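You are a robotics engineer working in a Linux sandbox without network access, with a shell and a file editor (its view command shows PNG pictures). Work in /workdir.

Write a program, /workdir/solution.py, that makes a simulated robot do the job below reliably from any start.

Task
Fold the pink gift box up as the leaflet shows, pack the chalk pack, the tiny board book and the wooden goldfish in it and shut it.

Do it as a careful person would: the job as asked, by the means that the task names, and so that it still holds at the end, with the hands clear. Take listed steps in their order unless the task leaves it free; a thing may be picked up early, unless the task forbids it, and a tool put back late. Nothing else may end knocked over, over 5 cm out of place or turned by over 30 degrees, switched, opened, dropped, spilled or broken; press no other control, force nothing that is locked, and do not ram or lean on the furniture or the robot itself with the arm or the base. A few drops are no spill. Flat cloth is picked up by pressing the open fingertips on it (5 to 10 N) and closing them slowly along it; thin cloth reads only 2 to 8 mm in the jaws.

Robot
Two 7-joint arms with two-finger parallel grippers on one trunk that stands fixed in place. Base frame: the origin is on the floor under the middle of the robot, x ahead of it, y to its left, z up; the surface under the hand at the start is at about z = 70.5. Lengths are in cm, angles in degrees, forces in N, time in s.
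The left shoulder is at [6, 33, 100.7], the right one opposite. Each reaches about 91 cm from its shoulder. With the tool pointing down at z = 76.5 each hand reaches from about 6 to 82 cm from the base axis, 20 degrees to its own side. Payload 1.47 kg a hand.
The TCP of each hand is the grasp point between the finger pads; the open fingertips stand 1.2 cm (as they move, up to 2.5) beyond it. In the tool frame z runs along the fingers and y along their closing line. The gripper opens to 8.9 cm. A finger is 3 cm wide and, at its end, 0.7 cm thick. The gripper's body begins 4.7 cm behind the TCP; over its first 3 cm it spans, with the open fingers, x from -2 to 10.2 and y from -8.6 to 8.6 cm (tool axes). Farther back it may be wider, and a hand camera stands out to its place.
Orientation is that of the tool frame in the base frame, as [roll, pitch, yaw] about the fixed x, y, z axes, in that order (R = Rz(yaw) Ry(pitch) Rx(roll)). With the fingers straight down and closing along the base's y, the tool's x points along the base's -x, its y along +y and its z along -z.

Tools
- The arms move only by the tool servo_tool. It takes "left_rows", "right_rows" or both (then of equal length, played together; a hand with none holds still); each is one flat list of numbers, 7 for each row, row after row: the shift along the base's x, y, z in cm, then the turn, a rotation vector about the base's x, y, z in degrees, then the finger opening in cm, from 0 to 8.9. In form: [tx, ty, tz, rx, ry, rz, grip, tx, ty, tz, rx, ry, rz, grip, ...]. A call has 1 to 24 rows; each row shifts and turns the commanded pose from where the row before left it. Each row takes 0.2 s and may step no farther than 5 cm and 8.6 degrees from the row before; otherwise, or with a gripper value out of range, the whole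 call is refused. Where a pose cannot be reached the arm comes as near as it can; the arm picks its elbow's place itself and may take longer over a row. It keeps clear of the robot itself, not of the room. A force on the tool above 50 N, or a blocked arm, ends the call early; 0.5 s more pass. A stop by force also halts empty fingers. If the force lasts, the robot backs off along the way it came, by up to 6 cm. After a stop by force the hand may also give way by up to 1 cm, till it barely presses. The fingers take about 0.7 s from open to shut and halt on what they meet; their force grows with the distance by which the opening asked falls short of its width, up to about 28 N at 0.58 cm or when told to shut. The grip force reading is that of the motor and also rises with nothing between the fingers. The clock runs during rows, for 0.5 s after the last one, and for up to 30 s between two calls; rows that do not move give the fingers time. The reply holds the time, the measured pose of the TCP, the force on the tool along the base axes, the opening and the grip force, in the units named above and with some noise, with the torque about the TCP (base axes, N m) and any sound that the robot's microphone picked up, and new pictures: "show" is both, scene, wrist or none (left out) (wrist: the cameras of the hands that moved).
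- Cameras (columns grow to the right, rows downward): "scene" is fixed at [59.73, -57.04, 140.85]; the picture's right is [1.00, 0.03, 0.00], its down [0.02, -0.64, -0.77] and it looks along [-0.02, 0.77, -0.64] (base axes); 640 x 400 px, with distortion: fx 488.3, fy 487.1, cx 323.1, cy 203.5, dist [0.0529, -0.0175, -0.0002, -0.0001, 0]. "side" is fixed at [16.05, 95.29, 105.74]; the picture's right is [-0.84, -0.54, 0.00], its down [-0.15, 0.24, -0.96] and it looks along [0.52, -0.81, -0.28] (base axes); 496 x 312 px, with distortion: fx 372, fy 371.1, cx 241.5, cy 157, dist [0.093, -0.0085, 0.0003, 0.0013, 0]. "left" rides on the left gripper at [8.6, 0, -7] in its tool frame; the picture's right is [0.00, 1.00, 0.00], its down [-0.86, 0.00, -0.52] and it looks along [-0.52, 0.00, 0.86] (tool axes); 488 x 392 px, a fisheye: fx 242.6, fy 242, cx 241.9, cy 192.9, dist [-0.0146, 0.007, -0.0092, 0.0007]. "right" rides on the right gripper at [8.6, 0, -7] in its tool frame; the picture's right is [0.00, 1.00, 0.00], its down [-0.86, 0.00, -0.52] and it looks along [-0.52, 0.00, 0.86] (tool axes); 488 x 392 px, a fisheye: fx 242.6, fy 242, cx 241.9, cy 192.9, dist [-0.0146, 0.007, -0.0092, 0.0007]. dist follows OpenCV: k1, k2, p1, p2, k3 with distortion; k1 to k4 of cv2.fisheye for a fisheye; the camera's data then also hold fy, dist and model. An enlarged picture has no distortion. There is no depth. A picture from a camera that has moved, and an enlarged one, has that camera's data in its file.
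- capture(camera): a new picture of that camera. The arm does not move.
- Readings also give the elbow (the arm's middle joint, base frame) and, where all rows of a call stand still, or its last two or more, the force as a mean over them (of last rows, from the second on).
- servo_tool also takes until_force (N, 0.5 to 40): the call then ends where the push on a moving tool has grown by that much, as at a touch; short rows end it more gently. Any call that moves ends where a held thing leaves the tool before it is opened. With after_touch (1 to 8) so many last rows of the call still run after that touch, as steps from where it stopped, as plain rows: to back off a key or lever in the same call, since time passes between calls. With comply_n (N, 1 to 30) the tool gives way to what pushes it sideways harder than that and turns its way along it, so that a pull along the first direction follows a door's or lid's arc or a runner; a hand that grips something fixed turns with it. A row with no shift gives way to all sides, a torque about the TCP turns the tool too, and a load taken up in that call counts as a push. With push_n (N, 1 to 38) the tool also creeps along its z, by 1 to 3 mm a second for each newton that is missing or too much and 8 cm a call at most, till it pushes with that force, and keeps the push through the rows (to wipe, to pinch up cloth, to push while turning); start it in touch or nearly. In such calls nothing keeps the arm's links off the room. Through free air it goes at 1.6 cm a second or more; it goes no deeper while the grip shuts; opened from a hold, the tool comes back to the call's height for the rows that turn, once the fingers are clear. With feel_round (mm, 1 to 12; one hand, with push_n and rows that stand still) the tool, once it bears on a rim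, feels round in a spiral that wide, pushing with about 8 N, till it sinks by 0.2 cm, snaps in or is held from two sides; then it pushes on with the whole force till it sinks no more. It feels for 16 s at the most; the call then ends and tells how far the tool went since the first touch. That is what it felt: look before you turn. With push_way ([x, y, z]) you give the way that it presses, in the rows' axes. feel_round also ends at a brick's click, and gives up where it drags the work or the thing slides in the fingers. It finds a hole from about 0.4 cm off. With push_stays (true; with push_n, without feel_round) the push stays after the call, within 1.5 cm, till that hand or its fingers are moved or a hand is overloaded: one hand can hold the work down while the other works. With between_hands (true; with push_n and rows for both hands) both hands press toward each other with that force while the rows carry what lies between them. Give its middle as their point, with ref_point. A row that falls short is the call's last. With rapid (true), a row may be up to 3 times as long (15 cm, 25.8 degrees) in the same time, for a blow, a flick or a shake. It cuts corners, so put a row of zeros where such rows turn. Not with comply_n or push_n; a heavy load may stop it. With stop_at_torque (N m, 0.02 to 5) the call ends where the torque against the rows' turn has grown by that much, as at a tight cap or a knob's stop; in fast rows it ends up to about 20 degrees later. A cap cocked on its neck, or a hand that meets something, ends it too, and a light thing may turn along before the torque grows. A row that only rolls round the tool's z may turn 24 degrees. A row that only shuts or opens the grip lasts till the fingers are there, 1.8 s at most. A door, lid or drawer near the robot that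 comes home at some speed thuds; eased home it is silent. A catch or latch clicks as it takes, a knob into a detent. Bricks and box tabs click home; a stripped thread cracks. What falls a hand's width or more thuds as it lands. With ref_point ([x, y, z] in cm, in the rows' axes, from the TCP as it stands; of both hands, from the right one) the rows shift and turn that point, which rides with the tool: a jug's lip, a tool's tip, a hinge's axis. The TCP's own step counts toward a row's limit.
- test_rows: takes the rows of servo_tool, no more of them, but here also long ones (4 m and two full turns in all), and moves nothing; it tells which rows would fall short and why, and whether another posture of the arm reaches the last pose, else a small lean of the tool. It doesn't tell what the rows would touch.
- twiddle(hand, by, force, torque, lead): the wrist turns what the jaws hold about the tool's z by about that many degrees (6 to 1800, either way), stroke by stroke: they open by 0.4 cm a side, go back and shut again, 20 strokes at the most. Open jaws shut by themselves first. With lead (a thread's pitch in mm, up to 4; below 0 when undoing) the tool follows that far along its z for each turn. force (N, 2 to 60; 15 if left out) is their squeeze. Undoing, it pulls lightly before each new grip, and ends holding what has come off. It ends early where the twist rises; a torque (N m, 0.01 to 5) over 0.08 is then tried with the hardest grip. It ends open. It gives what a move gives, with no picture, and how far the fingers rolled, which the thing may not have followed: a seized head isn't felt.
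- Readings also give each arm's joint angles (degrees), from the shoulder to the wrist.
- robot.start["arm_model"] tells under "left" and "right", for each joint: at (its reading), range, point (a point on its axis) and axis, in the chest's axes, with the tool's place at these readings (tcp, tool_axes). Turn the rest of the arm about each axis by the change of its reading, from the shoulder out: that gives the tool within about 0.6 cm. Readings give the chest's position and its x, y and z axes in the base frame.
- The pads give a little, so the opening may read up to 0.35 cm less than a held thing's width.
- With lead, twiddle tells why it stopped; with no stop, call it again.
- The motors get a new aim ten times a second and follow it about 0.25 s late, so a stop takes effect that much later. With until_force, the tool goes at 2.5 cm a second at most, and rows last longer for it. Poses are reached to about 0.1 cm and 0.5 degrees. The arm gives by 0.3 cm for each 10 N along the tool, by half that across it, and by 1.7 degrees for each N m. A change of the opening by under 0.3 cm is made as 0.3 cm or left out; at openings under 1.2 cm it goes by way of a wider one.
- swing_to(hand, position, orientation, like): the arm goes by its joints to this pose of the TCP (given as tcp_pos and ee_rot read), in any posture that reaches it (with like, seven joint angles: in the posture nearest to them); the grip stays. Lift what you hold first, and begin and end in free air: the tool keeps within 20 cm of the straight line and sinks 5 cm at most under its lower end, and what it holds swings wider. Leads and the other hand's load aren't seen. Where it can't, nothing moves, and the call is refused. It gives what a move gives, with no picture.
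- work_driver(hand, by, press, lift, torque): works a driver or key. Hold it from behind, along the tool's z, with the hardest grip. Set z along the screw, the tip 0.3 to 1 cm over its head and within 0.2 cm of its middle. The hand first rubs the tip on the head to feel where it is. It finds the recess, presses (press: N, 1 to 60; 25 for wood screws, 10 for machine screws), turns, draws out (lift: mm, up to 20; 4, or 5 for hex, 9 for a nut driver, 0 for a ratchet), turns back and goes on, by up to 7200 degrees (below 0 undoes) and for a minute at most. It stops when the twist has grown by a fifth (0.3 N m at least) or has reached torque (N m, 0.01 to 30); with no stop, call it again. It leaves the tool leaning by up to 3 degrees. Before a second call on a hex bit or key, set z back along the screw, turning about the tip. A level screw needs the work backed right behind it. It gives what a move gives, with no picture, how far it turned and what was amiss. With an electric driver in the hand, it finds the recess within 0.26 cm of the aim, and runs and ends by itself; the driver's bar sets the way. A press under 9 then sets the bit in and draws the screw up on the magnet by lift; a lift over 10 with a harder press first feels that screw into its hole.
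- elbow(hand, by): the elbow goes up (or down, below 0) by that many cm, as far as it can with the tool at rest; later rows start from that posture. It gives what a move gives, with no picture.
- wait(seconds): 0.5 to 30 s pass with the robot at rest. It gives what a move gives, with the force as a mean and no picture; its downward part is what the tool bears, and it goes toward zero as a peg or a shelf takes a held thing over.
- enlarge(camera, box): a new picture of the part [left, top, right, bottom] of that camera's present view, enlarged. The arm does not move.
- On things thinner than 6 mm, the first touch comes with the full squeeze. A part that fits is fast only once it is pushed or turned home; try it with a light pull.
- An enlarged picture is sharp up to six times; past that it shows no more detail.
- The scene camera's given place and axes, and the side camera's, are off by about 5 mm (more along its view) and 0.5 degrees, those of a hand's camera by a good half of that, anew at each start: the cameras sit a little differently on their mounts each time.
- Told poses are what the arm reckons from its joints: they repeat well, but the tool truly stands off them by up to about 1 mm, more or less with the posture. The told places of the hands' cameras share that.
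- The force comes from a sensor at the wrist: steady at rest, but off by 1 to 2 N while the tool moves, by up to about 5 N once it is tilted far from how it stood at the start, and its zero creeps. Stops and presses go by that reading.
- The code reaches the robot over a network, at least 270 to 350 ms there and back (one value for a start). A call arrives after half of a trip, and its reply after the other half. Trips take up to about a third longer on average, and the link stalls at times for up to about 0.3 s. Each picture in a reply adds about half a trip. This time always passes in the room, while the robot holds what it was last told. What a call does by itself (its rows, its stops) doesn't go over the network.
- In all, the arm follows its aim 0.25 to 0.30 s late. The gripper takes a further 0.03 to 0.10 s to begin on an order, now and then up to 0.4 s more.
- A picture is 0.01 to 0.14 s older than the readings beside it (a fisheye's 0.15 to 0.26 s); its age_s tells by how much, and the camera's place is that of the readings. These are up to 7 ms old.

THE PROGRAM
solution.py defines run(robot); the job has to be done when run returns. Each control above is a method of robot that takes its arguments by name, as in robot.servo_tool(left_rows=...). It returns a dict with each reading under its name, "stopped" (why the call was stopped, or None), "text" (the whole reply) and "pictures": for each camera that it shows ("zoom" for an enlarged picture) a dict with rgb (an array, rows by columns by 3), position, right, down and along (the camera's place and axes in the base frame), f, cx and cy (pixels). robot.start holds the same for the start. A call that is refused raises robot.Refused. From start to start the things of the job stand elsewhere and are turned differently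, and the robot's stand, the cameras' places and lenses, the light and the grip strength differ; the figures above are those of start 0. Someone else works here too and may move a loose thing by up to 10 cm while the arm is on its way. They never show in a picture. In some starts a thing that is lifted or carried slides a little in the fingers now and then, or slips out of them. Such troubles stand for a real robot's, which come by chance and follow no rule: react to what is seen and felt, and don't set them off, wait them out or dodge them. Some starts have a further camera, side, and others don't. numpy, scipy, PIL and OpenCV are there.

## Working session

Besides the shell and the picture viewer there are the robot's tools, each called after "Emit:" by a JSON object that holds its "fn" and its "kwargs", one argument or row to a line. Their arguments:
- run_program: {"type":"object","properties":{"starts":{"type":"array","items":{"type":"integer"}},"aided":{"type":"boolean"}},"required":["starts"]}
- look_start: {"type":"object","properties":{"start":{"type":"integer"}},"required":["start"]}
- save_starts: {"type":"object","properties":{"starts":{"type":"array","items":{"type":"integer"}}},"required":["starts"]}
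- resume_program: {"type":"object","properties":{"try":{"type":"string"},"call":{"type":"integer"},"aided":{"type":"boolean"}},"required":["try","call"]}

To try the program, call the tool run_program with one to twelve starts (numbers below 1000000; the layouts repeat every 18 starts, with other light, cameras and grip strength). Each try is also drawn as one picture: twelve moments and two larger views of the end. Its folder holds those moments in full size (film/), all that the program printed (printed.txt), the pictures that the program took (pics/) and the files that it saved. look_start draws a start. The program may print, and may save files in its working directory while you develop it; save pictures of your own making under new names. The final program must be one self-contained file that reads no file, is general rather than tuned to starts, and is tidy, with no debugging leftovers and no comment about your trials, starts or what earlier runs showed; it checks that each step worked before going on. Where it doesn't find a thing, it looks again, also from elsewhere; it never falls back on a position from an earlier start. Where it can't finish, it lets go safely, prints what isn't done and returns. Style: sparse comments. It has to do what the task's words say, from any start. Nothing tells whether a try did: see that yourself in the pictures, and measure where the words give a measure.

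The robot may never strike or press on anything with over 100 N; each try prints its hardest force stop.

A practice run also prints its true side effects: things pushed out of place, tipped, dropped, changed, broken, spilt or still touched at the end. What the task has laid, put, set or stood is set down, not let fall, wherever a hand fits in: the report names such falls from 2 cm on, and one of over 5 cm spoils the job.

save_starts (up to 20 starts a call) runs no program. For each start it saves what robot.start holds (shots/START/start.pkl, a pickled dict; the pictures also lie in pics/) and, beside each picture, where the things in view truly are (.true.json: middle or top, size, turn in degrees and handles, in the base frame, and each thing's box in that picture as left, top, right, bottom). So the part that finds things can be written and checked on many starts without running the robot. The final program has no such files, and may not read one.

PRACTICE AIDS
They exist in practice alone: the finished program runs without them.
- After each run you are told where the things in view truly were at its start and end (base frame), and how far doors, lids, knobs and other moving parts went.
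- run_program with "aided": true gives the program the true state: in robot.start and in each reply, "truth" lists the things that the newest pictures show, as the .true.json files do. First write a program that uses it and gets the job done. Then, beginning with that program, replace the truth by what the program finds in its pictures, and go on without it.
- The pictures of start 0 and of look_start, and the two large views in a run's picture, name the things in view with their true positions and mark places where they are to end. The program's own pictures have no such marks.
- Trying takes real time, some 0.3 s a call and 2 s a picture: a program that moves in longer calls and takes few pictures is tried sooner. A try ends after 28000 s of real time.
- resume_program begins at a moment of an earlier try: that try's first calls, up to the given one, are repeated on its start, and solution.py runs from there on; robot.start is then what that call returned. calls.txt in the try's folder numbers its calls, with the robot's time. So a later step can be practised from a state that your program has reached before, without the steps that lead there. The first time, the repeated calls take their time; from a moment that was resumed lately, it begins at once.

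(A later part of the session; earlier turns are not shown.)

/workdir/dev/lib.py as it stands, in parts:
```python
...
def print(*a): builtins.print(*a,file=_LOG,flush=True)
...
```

Emit:
{"fn": "run_program", "kwargs": {
  "starts": [3006,3007,3016,3021,3022,3023]
}}

```text
start 3006: the program ran to its end; ended at 1122 s after 348 calls; force stops 0; side effects: none; picture: runs/087_start3006/film.png
truly, at the start (base frame, cm): pink gift box middle [57.1, 28.6, 70.6], turned -70.0 degrees; chalk pack middle [59.8, -0.3, 71.9], turned -95.0 degrees; pink gift box inside top [57.4, 28.8, 70.8], turned -70.0 degrees; tiny board book middle [55.2, -11.1, 71.9], turned -78.0 degrees; wooden goldfish middle [50.9, 0.1, 71.9], turned -82.0 degrees; wooden play tray middle [55.2, -6.6, 71.2], turned -90.0 degrees; pink gift box front wall middle [49.3, 25.8, 70.6], turned to 0.0 degrees (shut 90.0, open 0.0); pink gift box left front ear middle [45.7, 36.0, 70.6], turned to -0.0 degrees (shut 90.0, open 0.0); pink gift box right front ear middle [53.2, 15.6, 70.6], turned to -0.0 degrees (shut 90.0, open 0.0); pink gift box right inner wall middle [63.3, 11.6, 70.6], turned to 0.0 degrees (shut 90.0, open 0.0); pink gift box left outer wall middle [53.0, 39.6, 70.6], turned to -0.0 degrees (shut 90.0, open 0.0); blue cylinder block middle [80.8, -9.3, 72.4], turned -73.0 degrees; pink gift box left wall top middle [51.9, 42.7, 70.6], turned to 0.0 degrees (shut 90.0, open 0.0); pink gift box right wall top middle [62.2, 14.6, 70.6], turned to 0.0 degrees (shut 90.0, open 0.0); pink gift box right outer wall middle [61.1, 17.6, 70.6], turned to -0.0 degrees (shut 90.0, open 0.0); blue stacking ring middle [78.5, 3.0, 71.4], turned -90.0 degrees
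truly, at the end (base frame, cm): pink gift box middle [49.3, 19.9, 70.6], turned -76.0 degrees; chalk pack middle [49.1, 24.8, 71.6], turned -167.0 degrees; pink gift box inside top [49.7, 20.0, 70.8], turned -76.0 degrees; tiny board book middle [51.3, 16.0, 71.6], turned 14.0 degrees; wooden goldfish middle [50.2, 20.6, 71.6], turned -170.0 degrees; pink gift box right wall top middle [51.4, 11.6, 76.4], turned to 90.6 degrees (shut 90.0, open 0.0); pink gift box lid middle [49.4, 19.9, 76.2], turned to 91.5 degrees (shut 90.0, open 0.0); pink gift box right front ear middle [48.4, 10.9, 73.4], turned to 89.5 degrees (shut 90.0, open 0.0); pink gift box left wall top middle [47.3, 28.1, 76.5], turned to 89.6 degrees (shut 90.0, open 0.0); pink gift box right lid wing middle [51.3, 12.4, 74.1], turned to 88.9 degrees (shut 90.0, open 0.0); pink gift box front wall middle [44.1, 18.6, 73.5], turned to 89.3 degrees (shut 90.0, open 0.0); pink gift box right inner wall middle [51.3, 12.0, 73.6], turned to 88.7 degrees (shut 90.0, open 0.0); pink gift box tuck flap middle [44.3, 18.6, 73.4], turned to 88.1 degrees (shut 90.0, open 0.0); pink gift box right outer wall middle [51.5, 11.3, 73.6], turned to 89.5 degrees (shut 90.0, open 0.0); pink gift box left front ear middle [44.3, 27.4, 73.4], turned to 89.5 degrees (shut 90.0, open 0.0); pink gift box right back ear middle [54.3, 12.3, 73.4], turned to 89.5 degrees (shut 90.0, open 0.0)
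truly, parts that move: pink gift box front wall turns from 90 (shut) to 0 (open) degrees: 0 at the start, 0 to 138.2 on the way, 89.3 at the end; pink gift box left front ear turns from 90 (shut) to 0 (open) degrees: -0 at the start, -7 to 89.9 on the way, 89.5 at the end; pink gift box right front ear turns from 90 (shut) to 0 (open) degrees: -0 at the start, -7 to 90 on the way, 89.5 at the end; pink gift box right inner wall turns from 90 (shut) to 0 (open) degrees: 0 at the start, 0 to 104.1 on the way, 88.7 at the end; pink gift box left outer wall turns from 90 (shut) to 0 (open) degrees: -0 at the start, -0 to 90.4 on the way, 89.5 at the end; pink gift box left wall top turns from 90 (shut) to 0 (open) degrees: 0 at the start, 0 to 90.9 on the way, 89.6 at the end; pink gift box right wall top turns from 90 (shut) to 0 (open) degrees: 0 at the start, 0 to 99.4 on the way, 90.6 at the end; pink gift box right outer wall turns from 90 (shut) to 0 (open) degrees: -0 at the start, -0 to 90.4 on the way, 89.5 at the end

start 3007: the program ran to its end; ended at 1072 s after 335 calls; force stops 0; side effects: none; picture: runs/087_start3007/film.png
truly, at the start (base frame, cm): pink gift box middle [54.9, 15.7, 70.6], turned -45.0 degrees; chalk pack middle [53.3, -26.1, 71.9], turned 83.0 degrees; pink gift box inside top [55.2, 16.0, 70.8], turned -45.0 degrees; tiny board book middle [58.3, -15.6, 71.9], turned 100.0 degrees; wooden goldfish middle [62.1, -26.9, 71.9], turned 96.0 degrees; pink gift box left outer wall middle [46.5, 23.9, 70.6], turned to -0.0 degrees (shut 90.0, open 0.0); pink gift box left front ear middle [41.4, 17.5, 70.6], turned to -0.0 degrees (shut 90.0, open 0.0); pink gift box left wall top middle [44.2, 26.2, 70.6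], turned to 0.0 degrees (shut 90.0, open 0.0); pink gift box front wall middle [49.1, 9.8, 70.6], turned to 0.0 degrees (shut 90.0, open 0.0); pink gift box left inner wall middle [42.0, 28.5, 70.6], turned to 0.0 degrees (shut 90.0, open 0.0); pink gift box left back ear middle [52.9, 29.1, 70.6], turned to 0.0 degrees (shut 90.0, open 0.0); pink gift box back wall middle [60.7, 21.6, 70.6], turned to -0.0 degrees (shut 90.0, open 0.0); pink gift box right front ear middle [56.9, 2.3, 70.6], turned to -0.0 degrees (shut 90.0, open 0.0); pink gift box right outer wall middle [63.3, 7.4, 70.6], turned to -0.0 degrees (shut 90.0, open 0.0); pink gift box left lid wing middle [59.5, 34.3, 70.6], turned to 0.0 degrees (shut 90.0, open 0.0); pink gift box lid middle [66.4, 27.4, 70.6], turned to -0.0 degrees (shut 90.0, open 0.0)
truly, at the end (base frame, cm): pink gift box middle [49.1, 20.5, 70.6], turned -102.0 degrees; chalk pack middle [51.1, 25.0, 71.6], turned -13.0 degrees; pink gift box inside top [49.5, 20.4, 70.8], turned -102.0 degrees; tiny board book middle [48.9, 16.1, 71.6], turned 170.0 degrees; wooden goldfish middle [50.4, 20.8, 71.6], turned 174.0 degrees; pink gift box left wall top middle [50.8, 28.9, 76.5], turned to 88.0 degrees (shut 90.0, open 0.0); pink gift box lid middle [49.1, 20.5, 76.2], turned to 91.5 degrees (shut 90.0, open 0.0); pink gift box left lid wing middle [50.7, 27.9, 74.1], turned to 93.0 degrees (shut 90.0, open 0.0); pink gift box left front ear middle [47.8, 29.5, 73.4], turned to 89.5 degrees (shut 90.0, open 0.0); pink gift box right wall top middle [47.3, 12.2, 76.5], turned to 89.8 degrees (shut 90.0, open 0.0); pink gift box left inner wall middle [50.7, 28.5, 73.6], turned to 91.3 degrees (shut 90.0, open 0.0); pink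 gift box left outer wall middle [50.9, 29.2, 73.6], turned to 89.5 degrees (shut 90.0, open 0.0); pink gift box left back ear middle [53.7, 28.2, 73.4], turned to 89.5 degrees (shut 90.0, open 0.0); pink gift box front wall middle [43.8, 21.6, 73.5], turned to 89.3 degrees (shut 90.0, open 0.0); pink gift box tuck flap middle [44.1, 21.6, 73.4], turned to 88.1 degrees (shut 90.0, open 0.0); pink gift box right front ear middle [44.3, 12.8, 73.4], turned to 89.5 degrees (shut 90.0, open 0.0)
truly, parts that move: pink gift box left outer wall turns from 90 (shut) to 0 (open) degrees: -0 at the start, -0 to 90.4 on the way, 89.5 at the end; pink gift box left front ear turns from 90 (shut) to 0 (open) degrees: -0 at the start, -13.3 to 90 on the way, 89.5 at the end; pink gift box left wall top turns from 90 (shut) to 0 (open) degrees: 0 at the start, 0 to 89.2 on the way, 88 at the end; pink gift box front wall turns from 90 (shut) to 0 (open) degrees: 0 at the start, 0 to 141.2 on the way, 89.3 at the end; pink gift box left inner wall turns from 90 (shut) to 0 (open) degrees: 0 at the start, 0 to 110.5 on the way, 91.3 at the end; pink gift box left back ear turns from 90 (shut) to 0 (open) degrees: 0 at the start, -1 to 131.7 on the way, 89.5 at the end; pink gift box back wall turns from 90 (shut) to 0 (open) degrees: -0 at the start, -0 to 139.3 on the way, 91 at the end; pink gift box right front ear turns from 90 (shut) to 0 (open) degrees: -0 at the start, -13.3 to 90 on the way, 89.5 at the end

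start 3016: the program ran to its end; ended at 1083 s after 331 calls; force stops 0; side effects: none; picture: runs/087_start3016/film.png
truly, at the start (base frame, cm): pink gift box middle [61.6, 17.0, 70.6], turned -72.0 degrees; chalk pack middle [59.1, -30.6, 71.9], turned 88.0 degrees; pink gift box inside top [62.0, 17.2, 70.8], turned -72.0 degrees; tiny board book middle [63.0, -19.6, 71.9], turned 105.0 degrees; wooden goldfish middle [68.0, -30.5, 71.9], turned 101.0 degrees; wooden play tray middle [63.3, -24.1, 71.2], turned 93.0 degrees; pink gift box front wall middle [53.8, 14.5, 70.6], turned to 0.0 degrees (shut 90.0, open 0.0); pink gift box left front ear middle [50.5, 24.8, 70.6], turned to -0.0 degrees (shut 90.0, open 0.0); pink gift box right front ear middle [57.2, 4.2, 70.6], turned to -0.0 degrees (shut 90.0, open 0.0); blue cylinder block middle [85.8, -24.3, 72.4], turned -73.0 degrees; green hexagon block middle [85.8, -34.9, 72.4], turned -39.0 degrees; middle birch drawer middle [63.1, -32.8, 59.1], slid to 0.0 (shut 0.0, open 30.4); pink gift box left outer wall middle [58.0, 28.2, 70.6], turned to -0.0 degrees (shut 90.0, open 0.0); yellow triangle block middle [88.5, -29.3, 72.4], turned -56.0 degrees; pink gift box left wall top middle [57.0, 31.3, 70.6], turned to 0.0 degrees (shut 90.0, open 0.0); pink gift box right outer wall middle [65.3, 5.9, 70.6], turned to -0.0 degrees (shut 90.0, open 0.0)
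truly, at the end (base frame, cm): pink gift box middle [54.4, 16.3, 70.6], turned -108.0 degrees; chalk pack middle [56.7, 20.5, 71.6], turned -18.0 degrees; pink gift box inside top [54.8, 16.2, 70.8], turned -108.0 degrees; tiny board book middle [53.7, 11.9, 71.6], turned 163.0 degrees; wooden goldfish middle [55.5, 16.6, 71.6], turned 168.0 degrees; pink gift box left wall top middle [57.0, 24.4, 76.5], turned to 88.0 degrees (shut 90.0, open 0.0); pink gift box lid middle [54.4, 16.3, 76.2], turned to 91.5 degrees (shut 90.0, open 0.0); pink gift box left lid wing middle [56.8, 23.5, 74.1], turned to 92.7 degrees (shut 90.0, open 0.0); pink gift box left front ear middle [54.1, 25.3, 73.4], turned to 89.5 degrees (shut 90.0, open 0.0); pink gift box right wall top middle [51.8, 8.2, 76.5], turned to 89.1 degrees (shut 90.0, open 0.0); pink gift box left inner wall middle [56.9, 24.0, 73.6], turned to 91.3 degrees (shut 90.0, open 0.0); pink gift box left outer wall middle [57.1, 24.7, 73.6], turned to 89.5 degrees (shut 90.0, open 0.0); pink gift box left back ear middle [59.9, 23.5, 73.4], turned to 89.5 degrees (shut 90.0, open 0.0); pink gift box front wall middle [49.2, 18.0, 73.5], turned to 89.3 degrees (shut 90.0, open 0.0); pink gift box tuck flap middle [49.5, 17.9, 73.4], turned to 88.1 degrees (shut 90.0, open 0.0); pink gift box right front ear middle [48.8, 9.2, 73.4], turned to 89.5 degrees (shut 90.0, open 0.0)
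truly, parts that move: pink gift box front wall turns from 90 (shut) to 0 (open) degrees: 0 at the start, 0 to 141.2 on the way, 89.3 at the end; pink gift box left front ear turns from 90 (shut) to 0 (open) degrees: -0 at the start, -13.3 to 89.7 on the way, 89.5 at the end; pink gift box right front ear turns from 90 (shut) to 0 (open) degrees: -0 at the start, -13.3 to 90 on the way, 89.5 at the end; middle birch drawer slides from 0 (shut) to 304 (open) mm: 0 at the start, 0 to 0 on the way, 0 at the end; pink gift box left outer wall turns from 90 (shut) to 0 (open) degrees: -0 at the start, -0 to 90.2 on the way, 89.5 at the end; pink gift box left wall top turns from 90 (shut) to 0 (open) degrees: 0 at the start, 0 to 89.4 on the way, 88 at the end; pink gift box right outer wall turns from 90 (shut) to 0 (open) degrees: -0 at the start, -0 to 90.4 on the way, 89.5 at the end; pink gift box left inner wall turns from 90 (shut) to 0 (open) degrees: 0 at the start, 0 to 115.4 on the way, 91.3 at the end

start 3021: the program ran to its end; ended at 1066 s after 334 calls; force stops 0; side effects: none; picture: runs/087_start3021/film.png
truly, at the start (base frame, cm): pink gift box middle [55.4, 17.2, 70.6], turned -68.0 degrees; chalk pack middle [64.5, -22.2, 71.9], turned -169.0 degrees; pink gift box inside top [55.7, 17.3, 70.8], turned -68.0 degrees; tiny board book middle [53.0, -20.7, 71.9], turned -152.0 degrees; wooden goldfish middle [62.5, -13.5, 71.9], turned -156.0 degrees; pink gift box front wall middle [47.7, 14.0, 70.6], turned to 0.0 degrees (shut 90.0, open 0.0); pink gift box left front ear middle [43.7, 24.1, 70.6], turned to -0.0 degrees (shut 90.0, open 0.0); pink gift box right front ear middle [52.0, 4.0, 70.6], turned to -0.0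 degrees (shut 90.0, open 0.0); pink gift box left outer wall middle [50.9, 28.0, 70.6], turned to -0.0 degrees (shut 90.0, open 0.0); pink gift box right outer wall middle [59.8, 6.3, 70.6], turned to -0.0 degrees (shut 90.0, open 0.0); pink gift box left wall top middle [49.7, 31.0, 70.6], turned to 0.0 degrees (shut 90.0, open 0.0); pink gift box right wall top middle [61.1, 3.3, 70.6], turned to 0.0 degrees (shut 90.0, open 0.0); pink gift box back wall middle [63.1, 20.3, 70.6], turned to -0.0 degrees (shut 90.0, open 0.0); pink gift box left inner wall middle [48.5, 34.0, 70.6], turned to 0.0 degrees (shut 90.0, open 0.0); pink gift box right inner wall middle [62.3, 0.4, 70.6], turned to 0.0 degrees (shut 90.0, open 0.0); pink gift box left back ear middle [58.8, 30.3, 70.6], turned to 0.0 degrees (shut 90.0, open 0.0)
truly, at the end (base frame, cm): pink gift box middle [49.0, 20.3, 70.6], turned -102.0 degrees; chalk pack middle [50.4, 24.7, 71.6], turned -11.0 degrees; pink gift box inside top [49.3, 20.2, 70.8], turned -102.0 degrees; tiny board book middle [48.5, 15.9, 71.6], turned -101.0 degrees; wooden goldfish middle [49.5, 20.6, 71.6], turned -15.0 degrees; pink gift box left wall top middle [50.7, 28.6, 76.5], turned to 88.9 degrees (shut 90.0, open 0.0); pink gift box lid middle [49.0, 20.2, 76.2], turned to 91.5 degrees (shut 90.0, open 0.0); pink gift box left lid wing middle [50.6, 27.8, 74.1], turned to 90.0 degrees (shut 90.0, open 0.0); pink gift box right wall top middle [47.2, 11.9, 76.5], turned to 87.1 degrees (shut 90.0, open 0.0); pink gift box left front ear middle [47.7, 29.2, 73.4], turned to 89.5 degrees (shut 90.0, open 0.0); pink gift box left inner wall middle [50.6, 28.2, 73.6], turned to 90.4 degrees (shut 90.0, open 0.0); pink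 gift box left outer wall middle [50.8, 28.9, 73.6], turned to 89.5 degrees (shut 90.0, open 0.0); pink gift box left back ear middle [53.6, 28.0, 73.4], turned to 89.5 degrees (shut 90.0, open 0.0); pink gift box front wall middle [43.6, 21.4, 73.5], turned to 89.3 degrees (shut 90.0, open 0.0); pink gift box tuck flap middle [43.9, 21.3, 73.4], turned to 88.1 degrees (shut 90.0, open 0.0); pink gift box right front ear middle [44.2, 12.6, 73.4], turned to 89.5 degrees (shut 90.0, open 0.0)
truly, parts that move: pink gift box front wall turns from 90 (shut) to 0 (open) degrees: 0 at the start, 0 to 138.3 on the way, 89.3 at the end; pink gift box left front ear turns from 90 (shut) to 0 (open) degrees: -0 at the start, -7.3 to 89.9 on the way, 89.5 at the end; pink gift box right front ear turns from 90 (shut) to 0 (open) degrees: -0 at the start, -7.3 to 91.2 on the way, 89.5 at the end; pink gift box left outer wall turns from 90 (shut) to 0 (open) degrees: -0 at the start, -0 to 90.4 on the way, 89.5 at the end; pink gift box right outer wall turns from 90 (shut) to 0 (open) degrees: -0 at the start, -0 to 90.4 on the way, 89.5 at the end; pink gift box left wall top turns from 90 (shut) to 0 (open) degrees: 0 at the start, 0 to 90.3 on the way, 88.9 at the end; pink gift box right wall top turns from 90 (shut) to 0 (open) degrees: 0 at the start, 0 to 99.4 on the way, 87.1 at the end; pink gift box back wall turns from 90 (shut) to 0 (open) degrees: -0 at the start, -0 to 141.4 on the way, 91 at the end

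start 3022: the program ran to its end; ended at 1254 s after 392 calls; force stops 0; side effects: none; picture: runs/087_start3022/film.png
truly, at the start (base frame, cm): pink gift box middle [46.2, 30.3, 70.6], turned -80.0 degrees; chalk pack middle [47.8, -29.0, 71.9], turned 82.0 degrees; pink gift box inside top [46.6, 30.4, 70.8], turned -80.0 degrees; tiny board book middle [53.0, -18.6, 71.9], turned 99.0 degrees; wooden goldfish middle [56.7, -29.9, 71.9], turned 95.0 degrees; pink gift box right front ear middle [40.2, 18.1, 70.6], turned to -0.0 degrees (shut 90.0, open 0.0); pink gift box right outer wall middle [48.4, 18.8, 70.6], turned to -0.0 degrees (shut 90.0, open 0.0); wooden play tray middle [52.8, -23.1, 71.2], turned 87.0 degrees; pink gift box front wall middle [38.1, 28.8, 70.6], turned to 0.0 degrees (shut 90.0, open 0.0); pink gift box right wall top middle [49.0, 15.6, 70.6], turned to 0.0 degrees (shut 90.0, open 0.0); pink gift box right inner wall middle [49.5, 12.4, 70.6], turned to 0.0 degrees (shut 90.0, open 0.0); pink gift box right back ear middle [56.2, 21.1, 70.6], turned to 0.0 degrees (shut 90.0, open 0.0); pink gift box back wall middle [54.4, 31.8, 70.6], turned to -0.0 degrees (shut 90.0, open 0.0); pink gift box left front ear middle [36.2, 39.5, 70.6], turned to -0.0 degrees (shut 90.0, open 0.0); pink gift box left outer wall middle [44.1, 41.9, 70.6], turned to -0.0 degrees (shut 90.0, open 0.0); pink gift box right lid wing middle [64.2, 23.6, 70.6], turned to 0.0 degrees (shut 90.0, open 0.0)
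truly, at the end (base frame, cm): pink gift box middle [44.4, 26.1, 70.6], turned -103.0 degrees; chalk pack middle [46.4, 30.6, 71.6], turned -13.0 degrees; pink gift box inside top [44.8, 26.0, 70.8], turned -103.0 degrees; tiny board book middle [44.3, 21.6, 71.6], turned -102.0 degrees; wooden goldfish middle [45.6, 26.5, 71.6], turned 173.0 degrees; pink gift box left wall top middle [46.4, 34.4, 76.5], turned to 88.9 degrees (shut 90.0, open 0.0); pink gift box lid middle [44.4, 26.1, 76.2], turned to 91.5 degrees (shut 90.0, open 0.0); pink gift box left lid wing middle [46.2, 33.6, 74.1], turned to 89.7 degrees (shut 90.0, open 0.0); pink gift box left front ear middle [43.4, 35.1, 73.4], turned to 89.5 degrees (shut 90.0, open 0.0); pink gift box right wall top middle [42.4, 17.8, 76.4], turned to 91.3 degrees (shut 90.0, open 0.0); pink gift box left inner wall middle [46.3, 34.0, 73.6], turned to 90.3 degrees (shut 90.0, open 0.0); pink gift box left outer wall middle [46.4, 34.7, 73.6], turned to 89.5 degrees (shut 90.0, open 0.0); pink gift box left back ear middle [49.2, 33.7, 73.4], turned to 89.5 degrees (shut 90.0, open 0.0); pink gift box front wall middle [39.1, 27.3, 73.5], turned to 89.4 degrees (shut 90.0, open 0.0); pink gift box tuck flap middle [39.4, 27.3, 73.4], turned to 88.1 degrees (shut 90.0, open 0.0); pink gift box right front ear middle [39.5, 18.5, 73.4], turned to 89.5 degrees (shut 90.0, open 0.0)
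truly, parts that move: pink gift box right front ear turns from 90 (shut) to 0 (open) degrees: -0 at the start, -9.2 to 90 on the way, 89.5 at the end; pink gift box right outer wall turns from 90 (shut) to 0 (open) degrees: -0 at the start, -0 to 90.4 on the way, 89.5 at the end; pink gift box front wall turns from 90 (shut) to 0 (open) degrees: 0 at the start, 0 to 139.2 on the way, 89.4 at the end; pink gift box right wall top turns from 90 (shut) to 0 (open) degrees: 0 at the start, 0 to 99.4 on the way, 91.3 at the end; pink gift box right inner wall turns from 90 (shut) to 0 (open) degrees: 0 at the start, 0 to 103.2 on the way, 88 at the end; pink gift box right back ear turns from 90 (shut) to 0 (open) degrees: 0 at the start, -16.1 to 153.8 on the way, 89.5 at the end; pink gift box back wall turns from 90 (shut) to 0 (open) degrees: -0 at the start, -0 to 143.5 on the way, 91 at the end; pink gift box left front ear turns from 90 (shut) to 0 (open) degrees: -0 at the start, -9.2 to 90 on the way, 89.5 at the end
pack the wooden goldfish: stopped in row 5 (right hand): the held thing left the tool; the commanded pose is now the measured one

start 3023: the program ran to its end; ended at 1084 s after 332 calls; force stops 0; side effects: none; picture: runs/087_start3023/film.png
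truly, at the start (base frame, cm): pink gift box middle [61.1, 19.3, 70.6], turned -101.0 degrees; chalk pack middle [56.3, -16.0, 71.9], turned 2.0 degrees; pink gift box inside top [61.4, 19.2, 70.8], turned -101.0 degrees; tiny board book middle [67.5, -19.2, 71.9], turned 19.0 degrees; wooden goldfish middle [57.1, -24.9, 71.9], turned 15.0 degrees; wooden play tray middle [63.1, -19.8, 71.2], turned 7.0 degrees; pink gift box right inner wall middle [57.6, 1.5, 70.6], turned to 0.0 degrees (shut 90.0, open 0.0); pink gift box front wall middle [52.9, 20.9, 70.6], turned to 0.0 degrees (shut 90.0, open 0.0); pink gift box right front ear middle [51.0, 10.2, 70.6], turned to -0.0 degrees (shut 90.0, open 0.0); pink gift box right wall top middle [58.2, 4.6, 70.6], turned to 0.0 degrees (shut 90.0, open 0.0); pink gift box left front ear middle [55.1, 31.5, 70.6], turned to -0.0 degrees (shut 90.0, open 0.0); pink gift box right outer wall middle [58.8, 7.8, 70.6], turned to -0.0 degrees (shut 90.0, open 0.0); pink gift box left outer wall middle [63.3, 30.8, 70.6], turned to -0.0 degrees (shut 90.0, open 0.0); pink gift box right back ear middle [67.0, 7.1, 70.6], turned to 0.0 degrees (shut 90.0, open 0.0); pink gift box left wall top middle [63.9, 34.0, 70.6], turned to 0.0 degrees (shut 90.0, open 0.0); pink gift box back wall middle [69.2, 17.7, 70.6], turned to -0.0 degrees (shut 90.0, open 0.0)
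truly, at the end (base frame, cm): pink gift box middle [54.1, 16.4, 70.6], turned -109.0 degrees; chalk pack middle [56.0, 20.7, 71.6], turned 162.0 degrees; pink gift box inside top [54.5, 16.2, 70.8], turned -109.0 degrees; tiny board book middle [53.1, 12.3, 71.6], turned 72.0 degrees; wooden goldfish middle [55.0, 16.6, 71.6], turned 167.0 degrees; pink gift box left wall top middle [56.9, 24.4, 76.5], turned to 87.7 degrees (shut 90.0, open 0.0); pink gift box lid middle [54.1, 16.3, 76.2], turned to 91.5 degrees (shut 90.0, open 0.0); pink gift box left lid wing middle [56.7, 23.6, 74.1], turned to 91.0 degrees (shut 90.0, open 0.0); pink gift box left front ear middle [54.0, 25.4, 73.4], turned to 89.5 degrees (shut 90.0, open 0.0); pink gift box left inner wall middle [56.7, 24.1, 73.6], turned to 91.6 degrees (shut 90.0, open 0.0); pink gift box right wall top middle [51.3, 8.3, 76.5], turned to 90.1 degrees (shut 90.0, open 0.0); pink gift box left outer wall middle [57.0, 24.7, 73.6], turned to 89.5 degrees (shut 90.0, open 0.0); pink gift box left back ear middle [59.7, 23.4, 73.4], turned to 89.5 degrees (shut 90.0, open 0.0); pink gift box front wall middle [48.9, 18.1, 73.5], turned to 89.4 degrees (shut 90.0, open 0.0); pink gift box tuck flap middle [49.2, 18.0, 73.4], turned to 88.1 degrees (shut 90.0, open 0.0); pink gift box right front ear middle [48.4, 9.3, 73.4], turned to 89.5 degrees (shut 90.0, open 0.0)
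truly, parts that move: pink gift box right inner wall turns from 90 (shut) to 0 (open) degrees: 0 at the start, 0 to 105 on the way, 89.2 at the end; pink gift box front wall turns from 90 (shut) to 0 (open) degrees: 0 at the start, 0 to 138.9 on the way, 89.4 at the end; pink gift box right front ear turns from 90 (shut) to 0 (open) degrees: -0 at the start, -8.5 to 90 on the way, 89.5 at the end; pink gift box right wall top turns from 90 (shut) to 0 (open) degrees: 0 at the start, 0 to 99.2 on the way, 90.1 at the end; pink gift box left front ear turns from 90 (shut) to 0 (open) degrees: -0 at the start, -8.5 to 90 on the way, 89.5 at the end; pink gift box right outer wall turns from 90 (shut) to 0 (open) degrees: -0 at the start, -0 to 90.4 on the way, 89.5 at the end; pink gift box left outer wall turns from 90 (shut) to 0 (open) degrees: -0 at the start, -0 to 90.4 on the way, 89.5 at the end; pink gift box right back ear turns from 90 (shut) to 0 (open) degrees: 0 at the start, -9.7 to 149.3 on the way, 89.5 at the end
```

```bash
cd /workdir; md5sum solution.py final_v8.py runs/087_start3006/solution.py runs/086_start2018/solution.py; for d in runs/087_*; do echo "$d: $(cat $d/printed.txt | tr '\n' '|')"; done; grep -n "open(\|pickle\|truth\|import " solution.py; python - <<'E'
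import glob,cv2,numpy as np
T=[]
for d in sorted(glob.glob('runs/086_*')+glob.glob('runs/087_*')):
    f=sorted(glob.glob(d+'/pics/*_left.png'))[-1]; im=cv2.resize(cv2.imread(f)[20:260,84:404],(240,180))
    cv2.putText(im,d[-4:],(4,16),0,.55,(255,255,255),2); T.append(im)
cv2.imwrite('ends_all.png',np.vstack([np.hstack(T[i:i+6]) for i in (0,6,12)]))
E={3006:((49.3,19.9,-76),(49.1,24.8),(51.3,16),(50.2,20.6)),3007:((49.1,20.5,-102),(51.1,25),(48.9,16.1),(50.4,20.8)),3016:((54.4,16.3,-108),(56.7,20.5),(53.7,11.9),(55.5,16.6)),
3021:((49,20.3,-102),(50.4,24.7),(48.5,15.9),(49.5,20.6)),3022:((44.4,26.1,-103),(46.4,30.6),(44.3,21.6),(45.6,26.5)),3023:((54.1,16.4,-109),(56,20.7),(53.1,12.3),(55,16.6))}
for n,(b,*t) in E.items():
    a=np.radians(b[2]+90); R=np.array([[np.cos(a),-np.sin(a)],[np.sin(a),np.cos(a)]])
    print(n,((np.array(t)-b[:2])@R).round(1).tolist())
E
```

```text
79282ebf192e01f61e5032d811a82256  solution.py
79282ebf192e01f61e5032d811a82256  final_v8.py
79282ebf192e01f61e5032d811a82256  runs/087_start3006/solution.py
79282ebf192e01f61e5032d811a82256  runs/086_start2018/solution.py
runs/087_start3006: 
runs/087_start3007: 
runs/087_start3016: 
runs/087_start3021: 
runs/087_start3022: pack the wooden goldfish: stopped in row 5 (right hand): the held thing left the tool; the commanded pose is now the measured one|
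runs/087_start3023: 
2:import re
3:from collections import namedtuple
4:from contextlib import suppress
6:import cv2
7:import numpy as np
8:from scipy.spatial.transform import Rotation
3006 [[1.0, 4.8], [1.0, -4.3], [1.0, 0.5]]
3007 [[1.0, 4.8], [0.7, -4.3], [1.2, 0.6]]
3016 [[0.9, 4.7], [0.7, -4.4], [1.0, 0.6]]
3021 [[0.5, 4.6], [0.4, -4.4], [0.4, 0.4]]
3022 [[0.9, 4.8], [0.9, -4.4], [1.1, 0.7]]
3023 [[0.4, 4.7], [0.4, -4.2], [0.8, 0.5]]
```

View /workdir/ends_all.png

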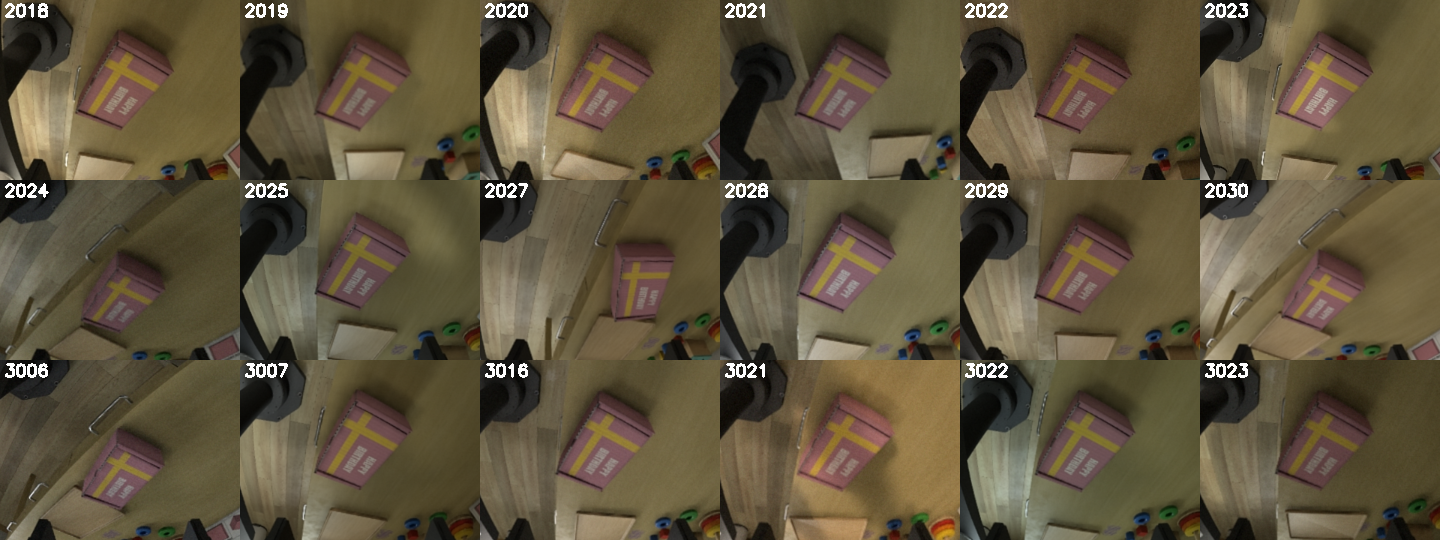

